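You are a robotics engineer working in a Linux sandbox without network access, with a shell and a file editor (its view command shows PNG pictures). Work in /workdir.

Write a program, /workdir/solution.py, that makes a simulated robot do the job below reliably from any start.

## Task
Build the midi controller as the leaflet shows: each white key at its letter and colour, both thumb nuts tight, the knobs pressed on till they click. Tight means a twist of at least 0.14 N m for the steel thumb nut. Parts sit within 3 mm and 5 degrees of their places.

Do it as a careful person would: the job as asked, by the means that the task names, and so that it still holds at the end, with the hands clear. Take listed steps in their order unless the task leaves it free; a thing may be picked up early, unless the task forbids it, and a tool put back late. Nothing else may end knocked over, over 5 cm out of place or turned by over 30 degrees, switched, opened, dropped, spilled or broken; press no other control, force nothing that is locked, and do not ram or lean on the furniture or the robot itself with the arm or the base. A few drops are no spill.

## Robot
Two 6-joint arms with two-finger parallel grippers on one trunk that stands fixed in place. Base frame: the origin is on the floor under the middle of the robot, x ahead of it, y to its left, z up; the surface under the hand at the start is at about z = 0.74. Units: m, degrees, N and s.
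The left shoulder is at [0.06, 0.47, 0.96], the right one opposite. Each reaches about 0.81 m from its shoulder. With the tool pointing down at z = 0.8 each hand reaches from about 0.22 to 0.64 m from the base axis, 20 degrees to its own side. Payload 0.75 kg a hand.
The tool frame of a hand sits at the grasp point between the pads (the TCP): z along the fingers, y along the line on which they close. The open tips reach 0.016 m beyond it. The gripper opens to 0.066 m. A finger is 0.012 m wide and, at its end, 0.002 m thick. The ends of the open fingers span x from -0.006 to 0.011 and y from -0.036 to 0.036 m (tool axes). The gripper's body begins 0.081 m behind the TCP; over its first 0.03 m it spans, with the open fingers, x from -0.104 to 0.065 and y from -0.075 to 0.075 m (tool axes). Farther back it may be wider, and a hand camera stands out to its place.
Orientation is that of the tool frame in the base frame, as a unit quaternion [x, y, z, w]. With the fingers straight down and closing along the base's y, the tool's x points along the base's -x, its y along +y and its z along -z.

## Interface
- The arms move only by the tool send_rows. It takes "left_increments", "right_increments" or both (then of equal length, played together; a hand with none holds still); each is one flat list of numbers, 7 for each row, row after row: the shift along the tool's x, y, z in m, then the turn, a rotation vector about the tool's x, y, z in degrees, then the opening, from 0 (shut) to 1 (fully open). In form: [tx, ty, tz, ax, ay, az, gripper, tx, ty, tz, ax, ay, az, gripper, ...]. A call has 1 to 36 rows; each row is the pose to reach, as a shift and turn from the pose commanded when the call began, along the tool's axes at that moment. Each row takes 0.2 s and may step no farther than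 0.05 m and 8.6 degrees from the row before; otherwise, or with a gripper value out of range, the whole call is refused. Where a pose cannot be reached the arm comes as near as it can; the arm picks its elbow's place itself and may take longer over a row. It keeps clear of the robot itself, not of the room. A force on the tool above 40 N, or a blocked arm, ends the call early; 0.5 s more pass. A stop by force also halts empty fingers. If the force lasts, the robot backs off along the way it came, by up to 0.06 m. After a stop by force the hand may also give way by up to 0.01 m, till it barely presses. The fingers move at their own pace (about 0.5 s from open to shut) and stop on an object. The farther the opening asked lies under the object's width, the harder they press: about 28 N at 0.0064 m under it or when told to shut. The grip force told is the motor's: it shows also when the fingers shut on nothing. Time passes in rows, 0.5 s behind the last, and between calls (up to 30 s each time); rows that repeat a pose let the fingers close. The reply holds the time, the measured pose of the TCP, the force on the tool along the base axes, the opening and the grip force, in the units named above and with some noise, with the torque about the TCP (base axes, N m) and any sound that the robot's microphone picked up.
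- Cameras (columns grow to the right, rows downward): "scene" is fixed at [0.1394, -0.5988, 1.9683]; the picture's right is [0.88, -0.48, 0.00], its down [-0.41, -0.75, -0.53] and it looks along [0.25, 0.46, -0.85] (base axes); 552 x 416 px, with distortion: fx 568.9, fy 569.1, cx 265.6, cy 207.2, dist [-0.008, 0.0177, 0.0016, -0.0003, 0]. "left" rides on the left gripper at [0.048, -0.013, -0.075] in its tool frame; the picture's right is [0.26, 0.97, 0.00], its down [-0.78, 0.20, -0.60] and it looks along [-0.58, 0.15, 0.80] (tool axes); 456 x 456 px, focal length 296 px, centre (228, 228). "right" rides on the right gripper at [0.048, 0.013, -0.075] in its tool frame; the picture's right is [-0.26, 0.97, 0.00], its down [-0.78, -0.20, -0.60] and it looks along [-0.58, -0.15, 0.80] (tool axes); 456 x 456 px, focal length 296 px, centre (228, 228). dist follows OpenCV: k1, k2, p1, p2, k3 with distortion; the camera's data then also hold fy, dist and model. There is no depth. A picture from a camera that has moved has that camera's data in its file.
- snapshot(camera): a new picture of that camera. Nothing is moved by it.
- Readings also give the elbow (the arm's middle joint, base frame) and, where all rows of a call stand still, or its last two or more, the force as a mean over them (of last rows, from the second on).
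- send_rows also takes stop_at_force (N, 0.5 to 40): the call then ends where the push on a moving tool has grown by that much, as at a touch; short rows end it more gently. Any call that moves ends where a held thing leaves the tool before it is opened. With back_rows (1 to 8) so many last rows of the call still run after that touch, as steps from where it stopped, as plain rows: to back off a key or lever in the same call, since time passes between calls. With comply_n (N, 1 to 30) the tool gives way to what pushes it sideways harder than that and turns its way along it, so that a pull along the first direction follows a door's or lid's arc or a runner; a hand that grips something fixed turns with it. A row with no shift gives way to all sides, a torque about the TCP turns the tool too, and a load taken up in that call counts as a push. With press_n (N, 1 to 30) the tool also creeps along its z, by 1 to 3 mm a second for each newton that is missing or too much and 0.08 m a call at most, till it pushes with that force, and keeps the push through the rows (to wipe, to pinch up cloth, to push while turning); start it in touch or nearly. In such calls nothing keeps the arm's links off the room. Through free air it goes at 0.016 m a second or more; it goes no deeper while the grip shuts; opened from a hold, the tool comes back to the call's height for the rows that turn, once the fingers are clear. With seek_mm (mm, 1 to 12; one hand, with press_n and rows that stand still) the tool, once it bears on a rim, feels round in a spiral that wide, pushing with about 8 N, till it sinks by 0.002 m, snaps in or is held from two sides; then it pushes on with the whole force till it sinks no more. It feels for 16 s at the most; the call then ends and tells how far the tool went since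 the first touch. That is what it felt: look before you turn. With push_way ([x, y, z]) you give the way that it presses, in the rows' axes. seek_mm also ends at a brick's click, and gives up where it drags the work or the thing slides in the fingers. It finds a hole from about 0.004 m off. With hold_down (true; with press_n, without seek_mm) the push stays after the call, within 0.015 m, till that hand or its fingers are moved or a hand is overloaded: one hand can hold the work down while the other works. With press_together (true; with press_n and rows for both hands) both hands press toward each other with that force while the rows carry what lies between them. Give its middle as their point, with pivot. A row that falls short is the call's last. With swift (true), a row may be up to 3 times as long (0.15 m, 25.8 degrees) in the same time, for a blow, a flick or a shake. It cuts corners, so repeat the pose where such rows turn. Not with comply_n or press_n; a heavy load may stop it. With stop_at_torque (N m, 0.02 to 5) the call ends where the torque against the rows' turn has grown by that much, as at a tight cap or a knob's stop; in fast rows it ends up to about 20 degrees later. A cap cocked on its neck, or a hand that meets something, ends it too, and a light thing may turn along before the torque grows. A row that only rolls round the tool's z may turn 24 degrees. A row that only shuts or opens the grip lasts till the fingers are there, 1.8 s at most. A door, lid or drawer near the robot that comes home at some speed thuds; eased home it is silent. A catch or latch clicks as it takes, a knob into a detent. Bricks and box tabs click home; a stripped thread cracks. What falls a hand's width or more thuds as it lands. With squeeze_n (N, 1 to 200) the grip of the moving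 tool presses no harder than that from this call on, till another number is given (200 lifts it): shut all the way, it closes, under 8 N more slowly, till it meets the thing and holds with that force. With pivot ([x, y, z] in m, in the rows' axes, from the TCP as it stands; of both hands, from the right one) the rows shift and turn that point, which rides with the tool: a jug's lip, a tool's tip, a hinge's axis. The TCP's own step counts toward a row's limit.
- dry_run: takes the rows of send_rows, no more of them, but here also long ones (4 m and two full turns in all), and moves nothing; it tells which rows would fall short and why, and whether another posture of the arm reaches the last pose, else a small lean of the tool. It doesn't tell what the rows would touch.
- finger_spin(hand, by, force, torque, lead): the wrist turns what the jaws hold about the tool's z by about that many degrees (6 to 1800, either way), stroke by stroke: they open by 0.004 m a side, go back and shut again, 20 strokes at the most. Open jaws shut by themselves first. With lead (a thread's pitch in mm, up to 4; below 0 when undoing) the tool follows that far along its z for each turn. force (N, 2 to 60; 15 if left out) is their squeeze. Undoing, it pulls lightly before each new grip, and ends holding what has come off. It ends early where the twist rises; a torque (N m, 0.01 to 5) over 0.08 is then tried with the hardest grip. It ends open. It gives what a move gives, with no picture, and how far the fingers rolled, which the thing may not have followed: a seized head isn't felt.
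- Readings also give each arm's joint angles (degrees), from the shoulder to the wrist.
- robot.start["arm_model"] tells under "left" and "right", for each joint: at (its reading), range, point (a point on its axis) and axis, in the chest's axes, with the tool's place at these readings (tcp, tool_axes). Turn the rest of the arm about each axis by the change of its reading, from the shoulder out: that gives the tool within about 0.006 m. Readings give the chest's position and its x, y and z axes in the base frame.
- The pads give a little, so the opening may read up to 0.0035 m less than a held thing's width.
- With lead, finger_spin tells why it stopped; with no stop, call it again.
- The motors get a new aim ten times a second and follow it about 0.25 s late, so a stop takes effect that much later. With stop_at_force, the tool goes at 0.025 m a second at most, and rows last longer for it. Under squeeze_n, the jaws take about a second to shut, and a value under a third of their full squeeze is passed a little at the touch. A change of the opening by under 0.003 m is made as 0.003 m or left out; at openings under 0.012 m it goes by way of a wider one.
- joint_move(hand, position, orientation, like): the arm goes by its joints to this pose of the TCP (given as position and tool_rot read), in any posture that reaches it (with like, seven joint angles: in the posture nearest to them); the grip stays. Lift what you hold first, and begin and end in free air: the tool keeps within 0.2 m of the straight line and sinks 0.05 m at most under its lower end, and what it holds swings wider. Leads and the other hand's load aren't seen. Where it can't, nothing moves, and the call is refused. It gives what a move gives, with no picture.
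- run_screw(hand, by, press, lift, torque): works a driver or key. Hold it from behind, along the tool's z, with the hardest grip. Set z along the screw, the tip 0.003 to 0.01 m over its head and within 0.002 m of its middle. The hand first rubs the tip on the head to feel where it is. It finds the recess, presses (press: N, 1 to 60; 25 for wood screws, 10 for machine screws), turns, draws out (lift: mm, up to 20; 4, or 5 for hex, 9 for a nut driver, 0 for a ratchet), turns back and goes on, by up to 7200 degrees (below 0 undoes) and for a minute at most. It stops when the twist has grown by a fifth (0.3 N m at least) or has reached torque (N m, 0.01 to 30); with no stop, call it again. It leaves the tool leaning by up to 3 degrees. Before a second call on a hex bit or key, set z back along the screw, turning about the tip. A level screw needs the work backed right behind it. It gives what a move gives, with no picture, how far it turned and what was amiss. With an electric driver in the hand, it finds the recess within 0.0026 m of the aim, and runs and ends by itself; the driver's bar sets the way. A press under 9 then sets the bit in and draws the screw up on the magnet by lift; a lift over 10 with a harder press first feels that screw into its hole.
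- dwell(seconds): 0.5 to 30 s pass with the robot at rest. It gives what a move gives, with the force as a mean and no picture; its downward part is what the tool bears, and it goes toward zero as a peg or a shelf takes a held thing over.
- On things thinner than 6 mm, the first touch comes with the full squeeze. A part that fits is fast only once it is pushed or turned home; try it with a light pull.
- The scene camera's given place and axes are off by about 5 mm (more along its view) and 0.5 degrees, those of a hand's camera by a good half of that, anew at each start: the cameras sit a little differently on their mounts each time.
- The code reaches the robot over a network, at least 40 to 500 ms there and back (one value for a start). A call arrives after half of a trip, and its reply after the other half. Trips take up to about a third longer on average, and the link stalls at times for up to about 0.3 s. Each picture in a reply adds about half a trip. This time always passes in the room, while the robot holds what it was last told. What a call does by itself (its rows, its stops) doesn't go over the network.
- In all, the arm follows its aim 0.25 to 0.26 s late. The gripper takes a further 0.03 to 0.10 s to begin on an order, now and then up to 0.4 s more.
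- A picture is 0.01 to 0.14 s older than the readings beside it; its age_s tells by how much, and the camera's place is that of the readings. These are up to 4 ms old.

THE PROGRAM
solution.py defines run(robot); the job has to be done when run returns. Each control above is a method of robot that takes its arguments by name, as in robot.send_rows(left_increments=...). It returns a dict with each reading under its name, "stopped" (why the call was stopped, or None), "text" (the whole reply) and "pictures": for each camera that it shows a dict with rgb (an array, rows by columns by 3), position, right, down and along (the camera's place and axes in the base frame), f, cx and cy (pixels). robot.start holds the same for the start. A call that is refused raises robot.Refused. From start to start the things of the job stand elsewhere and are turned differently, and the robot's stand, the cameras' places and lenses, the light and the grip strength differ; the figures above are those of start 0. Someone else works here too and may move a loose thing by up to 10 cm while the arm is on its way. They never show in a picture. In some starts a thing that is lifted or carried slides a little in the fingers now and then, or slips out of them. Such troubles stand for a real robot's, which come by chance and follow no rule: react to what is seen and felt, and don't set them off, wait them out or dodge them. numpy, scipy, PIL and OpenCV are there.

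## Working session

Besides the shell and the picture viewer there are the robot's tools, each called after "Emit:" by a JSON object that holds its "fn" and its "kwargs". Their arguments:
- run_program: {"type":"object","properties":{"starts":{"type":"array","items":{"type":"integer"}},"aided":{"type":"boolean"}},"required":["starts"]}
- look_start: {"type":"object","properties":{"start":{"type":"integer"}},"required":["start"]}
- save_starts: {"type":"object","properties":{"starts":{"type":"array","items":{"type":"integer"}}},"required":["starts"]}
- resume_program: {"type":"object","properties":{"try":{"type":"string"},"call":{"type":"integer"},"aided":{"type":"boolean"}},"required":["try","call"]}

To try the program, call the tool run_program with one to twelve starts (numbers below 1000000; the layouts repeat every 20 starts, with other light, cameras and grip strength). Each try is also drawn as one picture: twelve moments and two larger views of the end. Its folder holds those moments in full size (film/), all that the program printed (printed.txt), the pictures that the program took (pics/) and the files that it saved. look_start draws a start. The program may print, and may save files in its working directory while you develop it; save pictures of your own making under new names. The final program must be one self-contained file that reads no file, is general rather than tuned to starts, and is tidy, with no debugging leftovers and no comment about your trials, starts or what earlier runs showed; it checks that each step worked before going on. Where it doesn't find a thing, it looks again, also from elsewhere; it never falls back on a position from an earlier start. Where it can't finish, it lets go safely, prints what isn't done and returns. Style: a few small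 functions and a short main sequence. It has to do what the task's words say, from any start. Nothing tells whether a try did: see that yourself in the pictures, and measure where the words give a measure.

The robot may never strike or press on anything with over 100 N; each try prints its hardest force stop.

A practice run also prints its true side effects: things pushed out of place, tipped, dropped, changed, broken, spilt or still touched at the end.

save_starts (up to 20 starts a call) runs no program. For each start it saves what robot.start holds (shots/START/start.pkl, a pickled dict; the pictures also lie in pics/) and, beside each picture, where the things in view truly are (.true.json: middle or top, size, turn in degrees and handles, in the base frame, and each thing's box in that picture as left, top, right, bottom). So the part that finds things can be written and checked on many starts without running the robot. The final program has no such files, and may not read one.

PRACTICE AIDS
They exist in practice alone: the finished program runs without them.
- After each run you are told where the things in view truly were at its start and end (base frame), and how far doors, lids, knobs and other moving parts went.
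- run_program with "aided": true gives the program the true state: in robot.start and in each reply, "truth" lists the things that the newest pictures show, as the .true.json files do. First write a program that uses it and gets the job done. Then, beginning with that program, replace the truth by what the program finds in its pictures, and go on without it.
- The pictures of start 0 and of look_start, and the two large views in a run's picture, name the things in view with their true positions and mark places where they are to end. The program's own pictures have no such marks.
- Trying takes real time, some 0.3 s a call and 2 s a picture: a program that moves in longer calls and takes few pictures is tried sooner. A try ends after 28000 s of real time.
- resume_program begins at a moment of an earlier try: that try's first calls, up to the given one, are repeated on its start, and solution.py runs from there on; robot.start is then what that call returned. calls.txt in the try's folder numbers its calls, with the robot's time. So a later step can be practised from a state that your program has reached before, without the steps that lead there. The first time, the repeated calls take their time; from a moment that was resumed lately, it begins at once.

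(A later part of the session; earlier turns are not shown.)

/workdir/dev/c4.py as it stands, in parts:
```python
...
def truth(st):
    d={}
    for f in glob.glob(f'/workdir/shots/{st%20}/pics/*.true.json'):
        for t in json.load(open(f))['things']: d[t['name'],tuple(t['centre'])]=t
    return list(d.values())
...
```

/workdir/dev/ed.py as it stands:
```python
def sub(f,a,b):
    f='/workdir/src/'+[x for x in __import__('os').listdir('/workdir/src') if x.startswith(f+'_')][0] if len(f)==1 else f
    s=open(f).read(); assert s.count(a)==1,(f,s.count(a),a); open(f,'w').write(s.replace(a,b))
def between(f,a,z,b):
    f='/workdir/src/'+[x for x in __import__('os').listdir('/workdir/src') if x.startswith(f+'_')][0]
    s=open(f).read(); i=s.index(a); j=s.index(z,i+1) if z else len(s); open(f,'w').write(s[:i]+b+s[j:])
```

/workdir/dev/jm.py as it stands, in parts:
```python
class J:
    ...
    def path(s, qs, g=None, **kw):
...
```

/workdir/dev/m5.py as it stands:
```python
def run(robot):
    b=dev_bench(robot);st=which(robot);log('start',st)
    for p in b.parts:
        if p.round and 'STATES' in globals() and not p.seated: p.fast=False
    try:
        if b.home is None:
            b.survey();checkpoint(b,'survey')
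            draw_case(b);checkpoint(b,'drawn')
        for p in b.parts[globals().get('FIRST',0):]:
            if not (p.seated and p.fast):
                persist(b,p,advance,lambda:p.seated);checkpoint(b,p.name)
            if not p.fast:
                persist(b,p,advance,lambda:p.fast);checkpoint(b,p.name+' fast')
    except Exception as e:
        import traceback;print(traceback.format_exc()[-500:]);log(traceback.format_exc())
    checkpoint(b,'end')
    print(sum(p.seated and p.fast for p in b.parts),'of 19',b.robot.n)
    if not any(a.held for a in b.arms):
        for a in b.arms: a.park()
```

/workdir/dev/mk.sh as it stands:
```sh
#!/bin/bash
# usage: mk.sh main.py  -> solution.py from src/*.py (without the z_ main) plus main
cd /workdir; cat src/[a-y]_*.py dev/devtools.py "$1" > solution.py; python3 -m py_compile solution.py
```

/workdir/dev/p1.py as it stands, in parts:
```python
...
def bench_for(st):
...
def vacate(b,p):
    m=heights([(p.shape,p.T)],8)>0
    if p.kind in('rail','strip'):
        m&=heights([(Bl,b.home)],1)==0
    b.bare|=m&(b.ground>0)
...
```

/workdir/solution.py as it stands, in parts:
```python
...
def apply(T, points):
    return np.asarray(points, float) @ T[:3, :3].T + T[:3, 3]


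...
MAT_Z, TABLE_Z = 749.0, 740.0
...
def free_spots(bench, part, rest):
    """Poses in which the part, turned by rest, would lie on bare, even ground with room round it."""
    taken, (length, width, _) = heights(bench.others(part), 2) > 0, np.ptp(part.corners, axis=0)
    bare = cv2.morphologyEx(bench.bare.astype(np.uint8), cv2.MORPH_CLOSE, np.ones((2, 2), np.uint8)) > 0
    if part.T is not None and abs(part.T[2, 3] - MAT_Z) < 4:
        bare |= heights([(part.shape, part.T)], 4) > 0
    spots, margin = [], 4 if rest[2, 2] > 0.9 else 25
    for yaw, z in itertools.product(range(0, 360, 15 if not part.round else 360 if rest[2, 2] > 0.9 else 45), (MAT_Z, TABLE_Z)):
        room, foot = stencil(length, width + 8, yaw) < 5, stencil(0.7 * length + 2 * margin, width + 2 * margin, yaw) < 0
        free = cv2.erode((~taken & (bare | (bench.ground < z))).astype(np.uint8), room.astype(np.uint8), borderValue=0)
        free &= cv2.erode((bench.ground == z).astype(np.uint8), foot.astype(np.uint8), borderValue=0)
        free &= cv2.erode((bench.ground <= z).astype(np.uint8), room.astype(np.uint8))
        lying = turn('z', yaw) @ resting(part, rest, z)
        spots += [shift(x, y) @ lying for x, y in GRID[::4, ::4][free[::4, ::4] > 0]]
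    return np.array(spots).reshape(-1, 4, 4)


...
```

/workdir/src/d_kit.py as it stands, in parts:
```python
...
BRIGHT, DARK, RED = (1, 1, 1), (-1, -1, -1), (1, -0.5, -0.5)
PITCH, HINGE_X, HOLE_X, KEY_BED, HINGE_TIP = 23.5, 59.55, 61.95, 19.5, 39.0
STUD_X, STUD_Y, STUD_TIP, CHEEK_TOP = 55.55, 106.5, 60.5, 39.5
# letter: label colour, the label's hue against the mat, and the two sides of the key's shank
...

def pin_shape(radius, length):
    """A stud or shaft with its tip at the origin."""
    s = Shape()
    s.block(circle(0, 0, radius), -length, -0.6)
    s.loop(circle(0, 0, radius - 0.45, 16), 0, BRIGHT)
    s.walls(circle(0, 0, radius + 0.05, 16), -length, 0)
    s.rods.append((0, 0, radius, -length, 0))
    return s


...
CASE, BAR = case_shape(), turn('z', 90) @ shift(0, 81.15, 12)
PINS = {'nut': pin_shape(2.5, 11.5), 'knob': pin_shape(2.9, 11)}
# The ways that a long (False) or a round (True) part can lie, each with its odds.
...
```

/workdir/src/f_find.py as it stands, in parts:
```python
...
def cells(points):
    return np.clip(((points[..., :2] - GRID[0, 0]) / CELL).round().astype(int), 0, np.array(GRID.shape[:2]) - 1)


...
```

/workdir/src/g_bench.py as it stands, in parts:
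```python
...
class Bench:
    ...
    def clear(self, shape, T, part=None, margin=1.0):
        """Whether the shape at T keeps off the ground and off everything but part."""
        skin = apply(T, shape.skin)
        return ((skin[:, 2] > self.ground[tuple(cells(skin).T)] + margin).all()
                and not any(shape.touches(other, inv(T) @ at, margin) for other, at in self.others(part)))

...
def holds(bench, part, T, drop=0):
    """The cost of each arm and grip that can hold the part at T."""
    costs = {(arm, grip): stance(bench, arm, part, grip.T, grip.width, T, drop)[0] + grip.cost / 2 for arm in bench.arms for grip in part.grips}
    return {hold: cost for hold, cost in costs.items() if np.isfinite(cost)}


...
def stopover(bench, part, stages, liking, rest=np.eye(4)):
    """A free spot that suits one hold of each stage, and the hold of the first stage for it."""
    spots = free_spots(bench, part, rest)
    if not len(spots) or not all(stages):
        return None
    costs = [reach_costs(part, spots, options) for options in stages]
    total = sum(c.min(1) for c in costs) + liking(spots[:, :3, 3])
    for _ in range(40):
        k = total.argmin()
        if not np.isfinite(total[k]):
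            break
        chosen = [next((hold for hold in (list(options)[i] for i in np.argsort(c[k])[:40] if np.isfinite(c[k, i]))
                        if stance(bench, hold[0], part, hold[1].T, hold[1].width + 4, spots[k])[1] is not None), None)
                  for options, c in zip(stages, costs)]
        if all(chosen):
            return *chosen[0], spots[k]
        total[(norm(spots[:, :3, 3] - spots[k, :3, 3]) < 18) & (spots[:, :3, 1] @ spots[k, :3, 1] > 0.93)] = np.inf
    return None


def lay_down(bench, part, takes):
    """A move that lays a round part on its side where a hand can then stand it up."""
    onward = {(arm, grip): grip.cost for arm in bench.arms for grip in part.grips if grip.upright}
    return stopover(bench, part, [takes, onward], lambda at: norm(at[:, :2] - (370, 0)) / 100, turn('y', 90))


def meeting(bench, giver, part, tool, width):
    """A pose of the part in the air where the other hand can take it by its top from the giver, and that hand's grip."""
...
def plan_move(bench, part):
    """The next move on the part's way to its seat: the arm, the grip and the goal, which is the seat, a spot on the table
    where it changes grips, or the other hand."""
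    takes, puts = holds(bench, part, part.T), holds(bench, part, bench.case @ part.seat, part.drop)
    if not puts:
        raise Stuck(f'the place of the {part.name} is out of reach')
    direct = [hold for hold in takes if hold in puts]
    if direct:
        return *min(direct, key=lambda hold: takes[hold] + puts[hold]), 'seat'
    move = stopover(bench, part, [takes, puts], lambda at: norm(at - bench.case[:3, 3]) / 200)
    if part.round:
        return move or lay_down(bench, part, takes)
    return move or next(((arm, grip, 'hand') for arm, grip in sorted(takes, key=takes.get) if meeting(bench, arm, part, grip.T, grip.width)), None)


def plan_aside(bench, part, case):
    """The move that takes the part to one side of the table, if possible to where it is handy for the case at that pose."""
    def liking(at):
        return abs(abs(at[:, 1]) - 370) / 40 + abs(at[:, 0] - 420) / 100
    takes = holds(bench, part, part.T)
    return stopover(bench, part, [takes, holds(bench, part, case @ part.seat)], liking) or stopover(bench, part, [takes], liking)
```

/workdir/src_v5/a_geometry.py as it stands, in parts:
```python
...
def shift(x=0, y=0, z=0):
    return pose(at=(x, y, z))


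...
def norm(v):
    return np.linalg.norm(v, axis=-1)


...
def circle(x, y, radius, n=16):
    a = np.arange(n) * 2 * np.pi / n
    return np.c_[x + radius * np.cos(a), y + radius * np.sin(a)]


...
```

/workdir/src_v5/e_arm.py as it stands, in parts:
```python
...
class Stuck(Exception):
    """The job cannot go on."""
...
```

View /workdir/v/a.png

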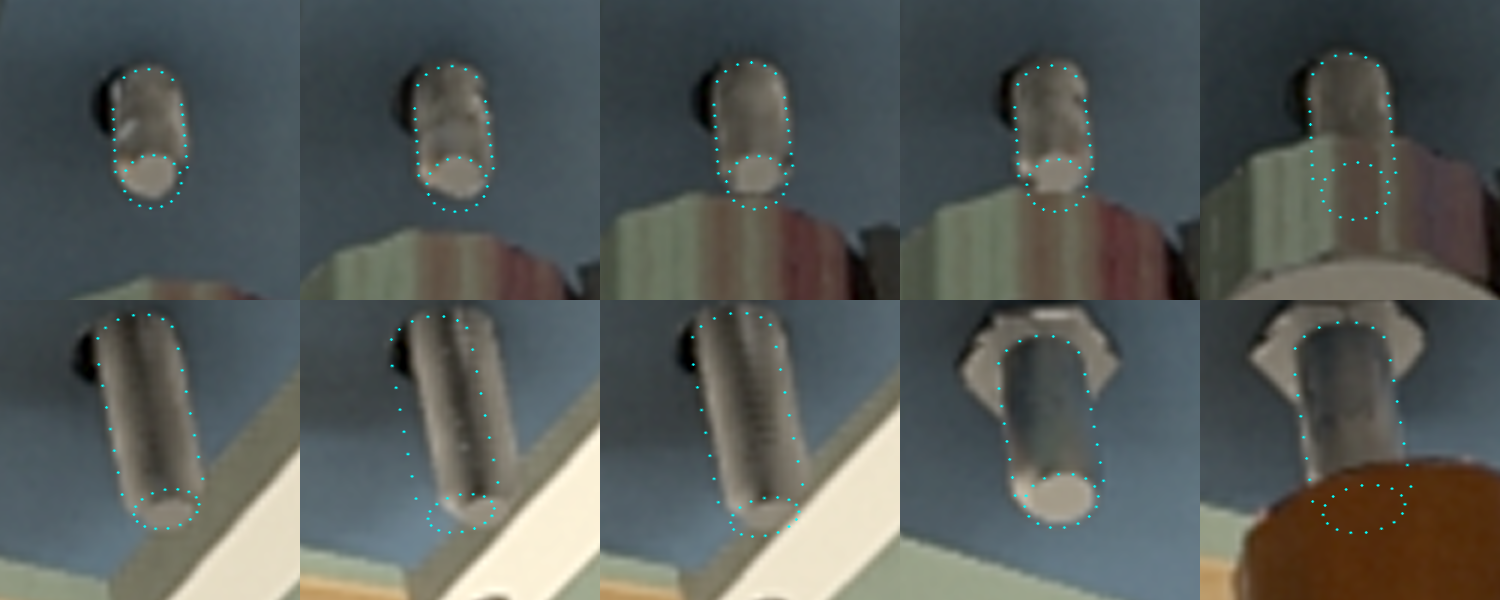

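```bash
cd /workdir/dev; cat > /tmp/e.py <<'E'
from ed import *
sub('d',"def pin_shape(radius, length):","def pin_shape(radius, chamfer, length):")
sub('d',"-length, -0.6)","-length, -chamfer)")
sub('d',"radius - 0.45, 16), 0, BRIGHT)","radius - chamfer, 16), 0, BRIGHT)")
sub('d',"s.rods.append((0, 0, radius, -length, 0))","s.rods.append((0, 0, radius, -length, -chamfer))")
sub('d',"{'nut': pin_shape(2.5, 11.5), 'knob': pin_shape(2.9, 11)}","{'nut': pin_shape(2.5, 0.85, 11), 'knob': pin_shape(2.9, 0.65, 11)}")
sub('d',"55.55, 106.5, 60.5, 39.5","55.55, 106.5, 60.0, 39.5")
E
PYTHONPATH=. python3 /tmp/e.py; sed -i 's/if not plain or k>1 or p.kind==.rail. or/if not plain or k>1 or p.kind=="rail" or p.round or/' p1.py;  (python3 p1.py "[2,0,6,8,1]" > /tmp/p1a.txt 2>&1 &); python3 p1.py "[4,13,14,15,18]" > /tmp/p1b.txt 2>&1; sleep 20; cat /tmp/p1a.txt /tmp/p1b.txt
```

```text
2 481 44s 24  [con R0/-18f] [lef R2/30f] <r15/40> [rig t90 R9/0f>(356,-20) R2/35f] <r25/0> [ora R2/25f] [gre R1/20f]
0 580 39s 27  aside con:L0/6f>(508,492) [con L-60/42] [lef L3/40f] <l17/25> [rig R2/30f] <r13/40> [ora R1/20f>(420,20) L2/25f] [gre R1/20f>(420,20) L2/30f]
6 565 25s 24  aside con:R-15/18f>(524,-476) [con R60/-42] [lef R1/20f>(444,-36) L2/25f] <l15/35> [rig t90 R9/-40f] <r16/30> [ora R9/-40] [gre R3/45f]
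8 530 27s 23  [con R0/-24] [lef R3/40f] <l15/40> [rig t90 R9/0f>(369,-1) R9/-40] <r25/0> [ora R2/35f] [gre t90 R2/35f]
1 516 32s 22  aside con:L0/0f>(460,348) [con L-30/24f] [lef L2/30f] <l25/0> [rig NONE] <r17/35> [ora R1/20f>(388,36) L1/20f] [gre R3/45f]
4 566 32s 24  aside con:R0/-12f>(420,-500) [con R60/-48f] [lef R1/20f>(436,-20) L2/25f] <l15/35> [rig R2/25f] <r16/30> [ora R9/-40] [gre R3/45f]
13 518 45s 24  aside con:R0/0>(420,-444) [G k L-35/18f>HAND>(404,108) L-35/0f>(396,116) R-12/24f] [con R15/-30] [lef R3/40f] <l15/35> [rig R1/20f] <r25/0> [ora t90 R3/45f] [gre R2/25f]
14 516 29s 23  aside con:L0/0f>(420,412) [con L-15/30f] [lef L3/40f] <l25/0> [rig R1/20f] <r17/35> [ora R1/20f>(396,20) L1/20f] [gre t90 R9/-40]
15 481 33s 24  [con R15/-24f] [lef R3/40f] <l18/35> [rig t90 R9/0f>(356,-20) R4/50f] <r25/0> [ora R2/30f] [gre R2/25f]
18 527 37s 25  aside con:R0/0f>(412,-452) [A#  t90 R0/0>HAND>(340,-12) R-3/6f] [con R30/-30f] [lef R3/40f] <l16/40> [rig t90 R9/0f>(364,-4) R2/35f] <r25/0> [ora R2/35f] [gre R2/30f]
```

```bash
cd /workdir/dev; cat > /tmp/q.py <<'E'
import sys;sys.path.insert(0,'/workdir/dev')
from p1 import *
b=bench_for(1);p=[p for p in b.parts if p.name=='right thumb nut'][0];print(p.T, b.ground[tuple(cells(p.T[:2,3]))])
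i,j=cells(p.T[:2,3]);print((b.ground[i-8:i+9,j-8:j+9:2]-740).astype(int).T)
print([(q.name,q.T[:3,3]) for q in b.parts if norm(q.T[:2,3]-p.T[:2,3])<150])
print([t for t in truth(1) if 'nut' in t['name']])
b=bench_for(13);p=[p for p in b.parts if p.name=='G key'][0];b.case=b.case@shift(-36)
for q in b.parts[:5]: vacate(b,q);q.seated=True
b.parts[14].T=shift(420,-444,740)
takes,puts=holds(b,p,p.T),holds(b,p,b.case@p.seat,p.drop)
print(p.T);print([(a.side[0],g.tips[0],g.pitch,g.flip) for a,g in takes][:10],len(takes),len(puts))
E
python3 /tmp/q.py
```

```text
[[  -0.58    0.82    0.    321.52]
 [  -0.82   -0.58    0.   -176.51]
 [   0.      0.      1.    740.45]
 [   0.      0.      0.      1.  ]] 749.0
[[0 0 0 0 0 0 0 0 9 9 9 9 9 9 9 9 9]
 [0 0 0 0 0 0 0 0 9 9 9 9 9 9 9 9 9]
 [0 0 0 0 0 0 0 0 9 9 9 9 9 9 9 9 9]
 [0 0 0 0 0 0 0 0 9 9 9 9 9 9 9 9 9]
 [0 0 0 0 0 0 0 0 9 9 9 9 9 9 9 9 9]
 [0 0 0 0 0 0 0 0 9 9 9 9 9 9 9 9 9]
 [0 0 0 0 0 0 0 0 9 9 9 9 9 9 9 9 9]
 [0 0 0 0 0 0 0 0 9 9 9 9 9 9 9 9 9]
 [0 0 0 0 0 0 0 0 9 9 9 9 9 9 9 9 9]]
[('contact strip', array([ 453.78, -203.37,  757.44])), ('left thumb nut', array([ 381.34, -114.51,  748.53])), ('right thumb nut', array([ 321.52, -176.51,  740.45])), ('orange knob', array([ 409.88, -240.08,  748.7 ])), ('green knob', array([ 339.99, -295.83,  749.23]))]
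[{'name': 'steel thumb nut', 'centre': [0.377, -0.112, 0.757], 'size': [0.021, 0.021, 0.016], 'yaw': 138.0, 'tilt': 0, 'foot_top_z': [0.749, 0.765]}]
[[ -0.99  -0.12  -0.02 366.05]
 [  0.12  -0.99   0.   138.82]
 [ -0.02   0.     1.   744.88]
 [  0.     0.     0.     1.  ]]
[('l', -60, -42, 0), ('l', -60, -42, 1), ('l', -60, -36, 0), ('l', -60, -36, 1), ('l', -60, -30, 0), ('l', -60, -30, 1), ('l', -60, -24, 0), ('l', -60, -24, 1), ('l', -60, -18, 0), ('l', -60, -18, 1)] 140 114
```

```bash
cd /workdir/dev; cat > /tmp/e.py <<'E'
from ed import *
sub('g',"""    for _ in range(40):
        k = total.argmin()""","""    for radius in range(18, 120, 2):
        k = total.argmin()""")
sub('g',"spots[k, :3, 3]) < 18)","spots[k, :3, 3]) < radius)")
sub('g',"""        return ((skin[:, 2] > self.ground[tuple(cells(skin).T)] + margin).all()""","""        ground = np.min([self.ground[tuple(cells(skin[:, :2] + doubt).T)] for doubt in circle(0, 0, 10, 4)], axis=0)
        return ((skin[:, 2] > ground + margin).all()""")
between('g',"    takes, puts = holds(bench, part, part.T), holds","def plan_aside",'''    takes = holds(bench, part, part.T)
    puts = {hold: cost for hold, cost in holds(bench, part, bench.case @ part.seat, part.drop).items() if hold[1].upright}
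    if not puts:
        raise Stuck(f'the place of the {part.name} is out of reach')
    for slack in (1, np.inf) if part.round else (np.inf,):
        good = {hold: cost for hold, cost in puts.items() if cost < min(puts.values()) + slack}
        direct = [hold for hold in takes if hold in good]
        if direct:
            return *min(direct, key=lambda hold: takes[hold] + good[hold]), 'seat'
        move = stopover(bench, part, [takes, good], lambda at: norm(at - bench.case[:3, 3]) / 200)
        if move:
            return move
    if part.round:
        return lay_down(bench, part, takes)
    return next(((arm, grip, 'hand') for arm, grip in sorted(takes, key=takes.get) if meeting(bench, arm, part, grip.T, grip.width)), None)


''')
E
PYTHONPATH=. python3 /tmp/e.py; (python3 p1.py "[2,0,6,8,1]" > /tmp/p1a.txt 2>&1 &); python3 p1.py "[4,13,14,15,18]" > /tmp/p1b.txt 2>&1; sleep 20; cat /tmp/p1a.txt /tmp/p1b.txt
```

```text
2 481 39s 24  [con R0/-18f] [lef R2/30f] <r15/40> [rig t90 R9/0f>(356,-20) R2/35f] <r25/0> [ora R2/25f] [gre R1/20f]
0 580 34s 27  aside con:L0/6f>(508,492) [con L-60/42] [lef L3/40f] <l17/25> [rig R2/30f] <r13/40> [ora R1/20f>(420,20) L2/25f] [gre R1/20f>(420,20) L2/30f]
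6 565 30s 26  aside con:R-15/18f>(524,-476) [con R60/-42] [lef R1/20f>(444,-36) L2/25f] <l15/35> [rig t90 R9/-40f>(444,-36) R2/25f] <r16/30> [ora R1/20f>(444,-12) L2/30f] [gre R3/45f]
8 530 33s 25  [con R0/-24] [lef R1/20f>(380,-36) L2/25f] <l15/40> [rig t90 R9/0f>(369,-1) L4/50f>(380,-36) R1/20f] <r25/0> [ora R2/35f] [gre t90 R2/35f]
1 516 36s 24  aside con:L0/0f>(460,348) [con L-30/24f] [lef L2/30f] <l25/0> [rig R1/20f] <r17/35> [ora R1/20f>(388,36) L1/20f] [gre R1/20f>(388,36) L1/20f]
4 566 30s 25  aside con:R0/-12f>(420,-500) [con R60/-48f] [lef R1/20f>(436,-20) L2/25f] <l15/35> [rig R2/25f] <r16/30> [ora R1/20f>(436,-20) L2/30f] [gre R3/45f]
13 518 41s 24  aside con:R0/0>(420,-444) [G k L-35/18f>HAND>(404,108) L-35/0f>(396,116) R-12/24f] [con R15/-30] [lef R3/40f] <l15/35> [rig R1/20f] <r25/0> [ora t90 R3/45f] [gre R2/25f]
14 516 35s 24  aside con:L0/0f>(420,412) [con L-15/30f] [lef L3/40f] <l25/0> [rig R1/20f] <r17/35> [ora R1/20f>(396,20) L1/20f] [gre t90 R3/40f>(396,20) L1/20f]
15 481 41s 25  [con R15/-24f] [lef R3/40f] <l18/35> [rig t90 R9/0f>(356,-20) R4/50f>(364,-68) R1/20f] <r25/0> [ora R2/30f] [gre R2/25f]
18 527 41s 26  aside con:R0/0f>(412,-452) [A#  t90 R0/0>HAND>(340,-12) R-3/6f] [con R30/-30f] [lef R1/20f>(380,-44) L2/25f] <l16/40> [rig t90 R9/0f>(364,-4) R2/35f] <r25/0> [ora R2/35f] [gre R2/30f]
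```

```bash
cd /workdir/dev; cat > /tmp/e.py <<'E'
from ed import *
sub('g',"if part.T is not None and abs(part.T[2, 3] - MAT_Z) < 4:","if part.T is not None and apply(part.T, part.corners)[:, 2].min() < MAT_Z + 4:")
E
PYTHONPATH=. python3 /tmp/e.py; cd ..; dev/mk.sh dev/m5.py; python3 -m pyflakes solution.py 2>&1 | head
```

```text
python3.13: No module named pyflakes
```

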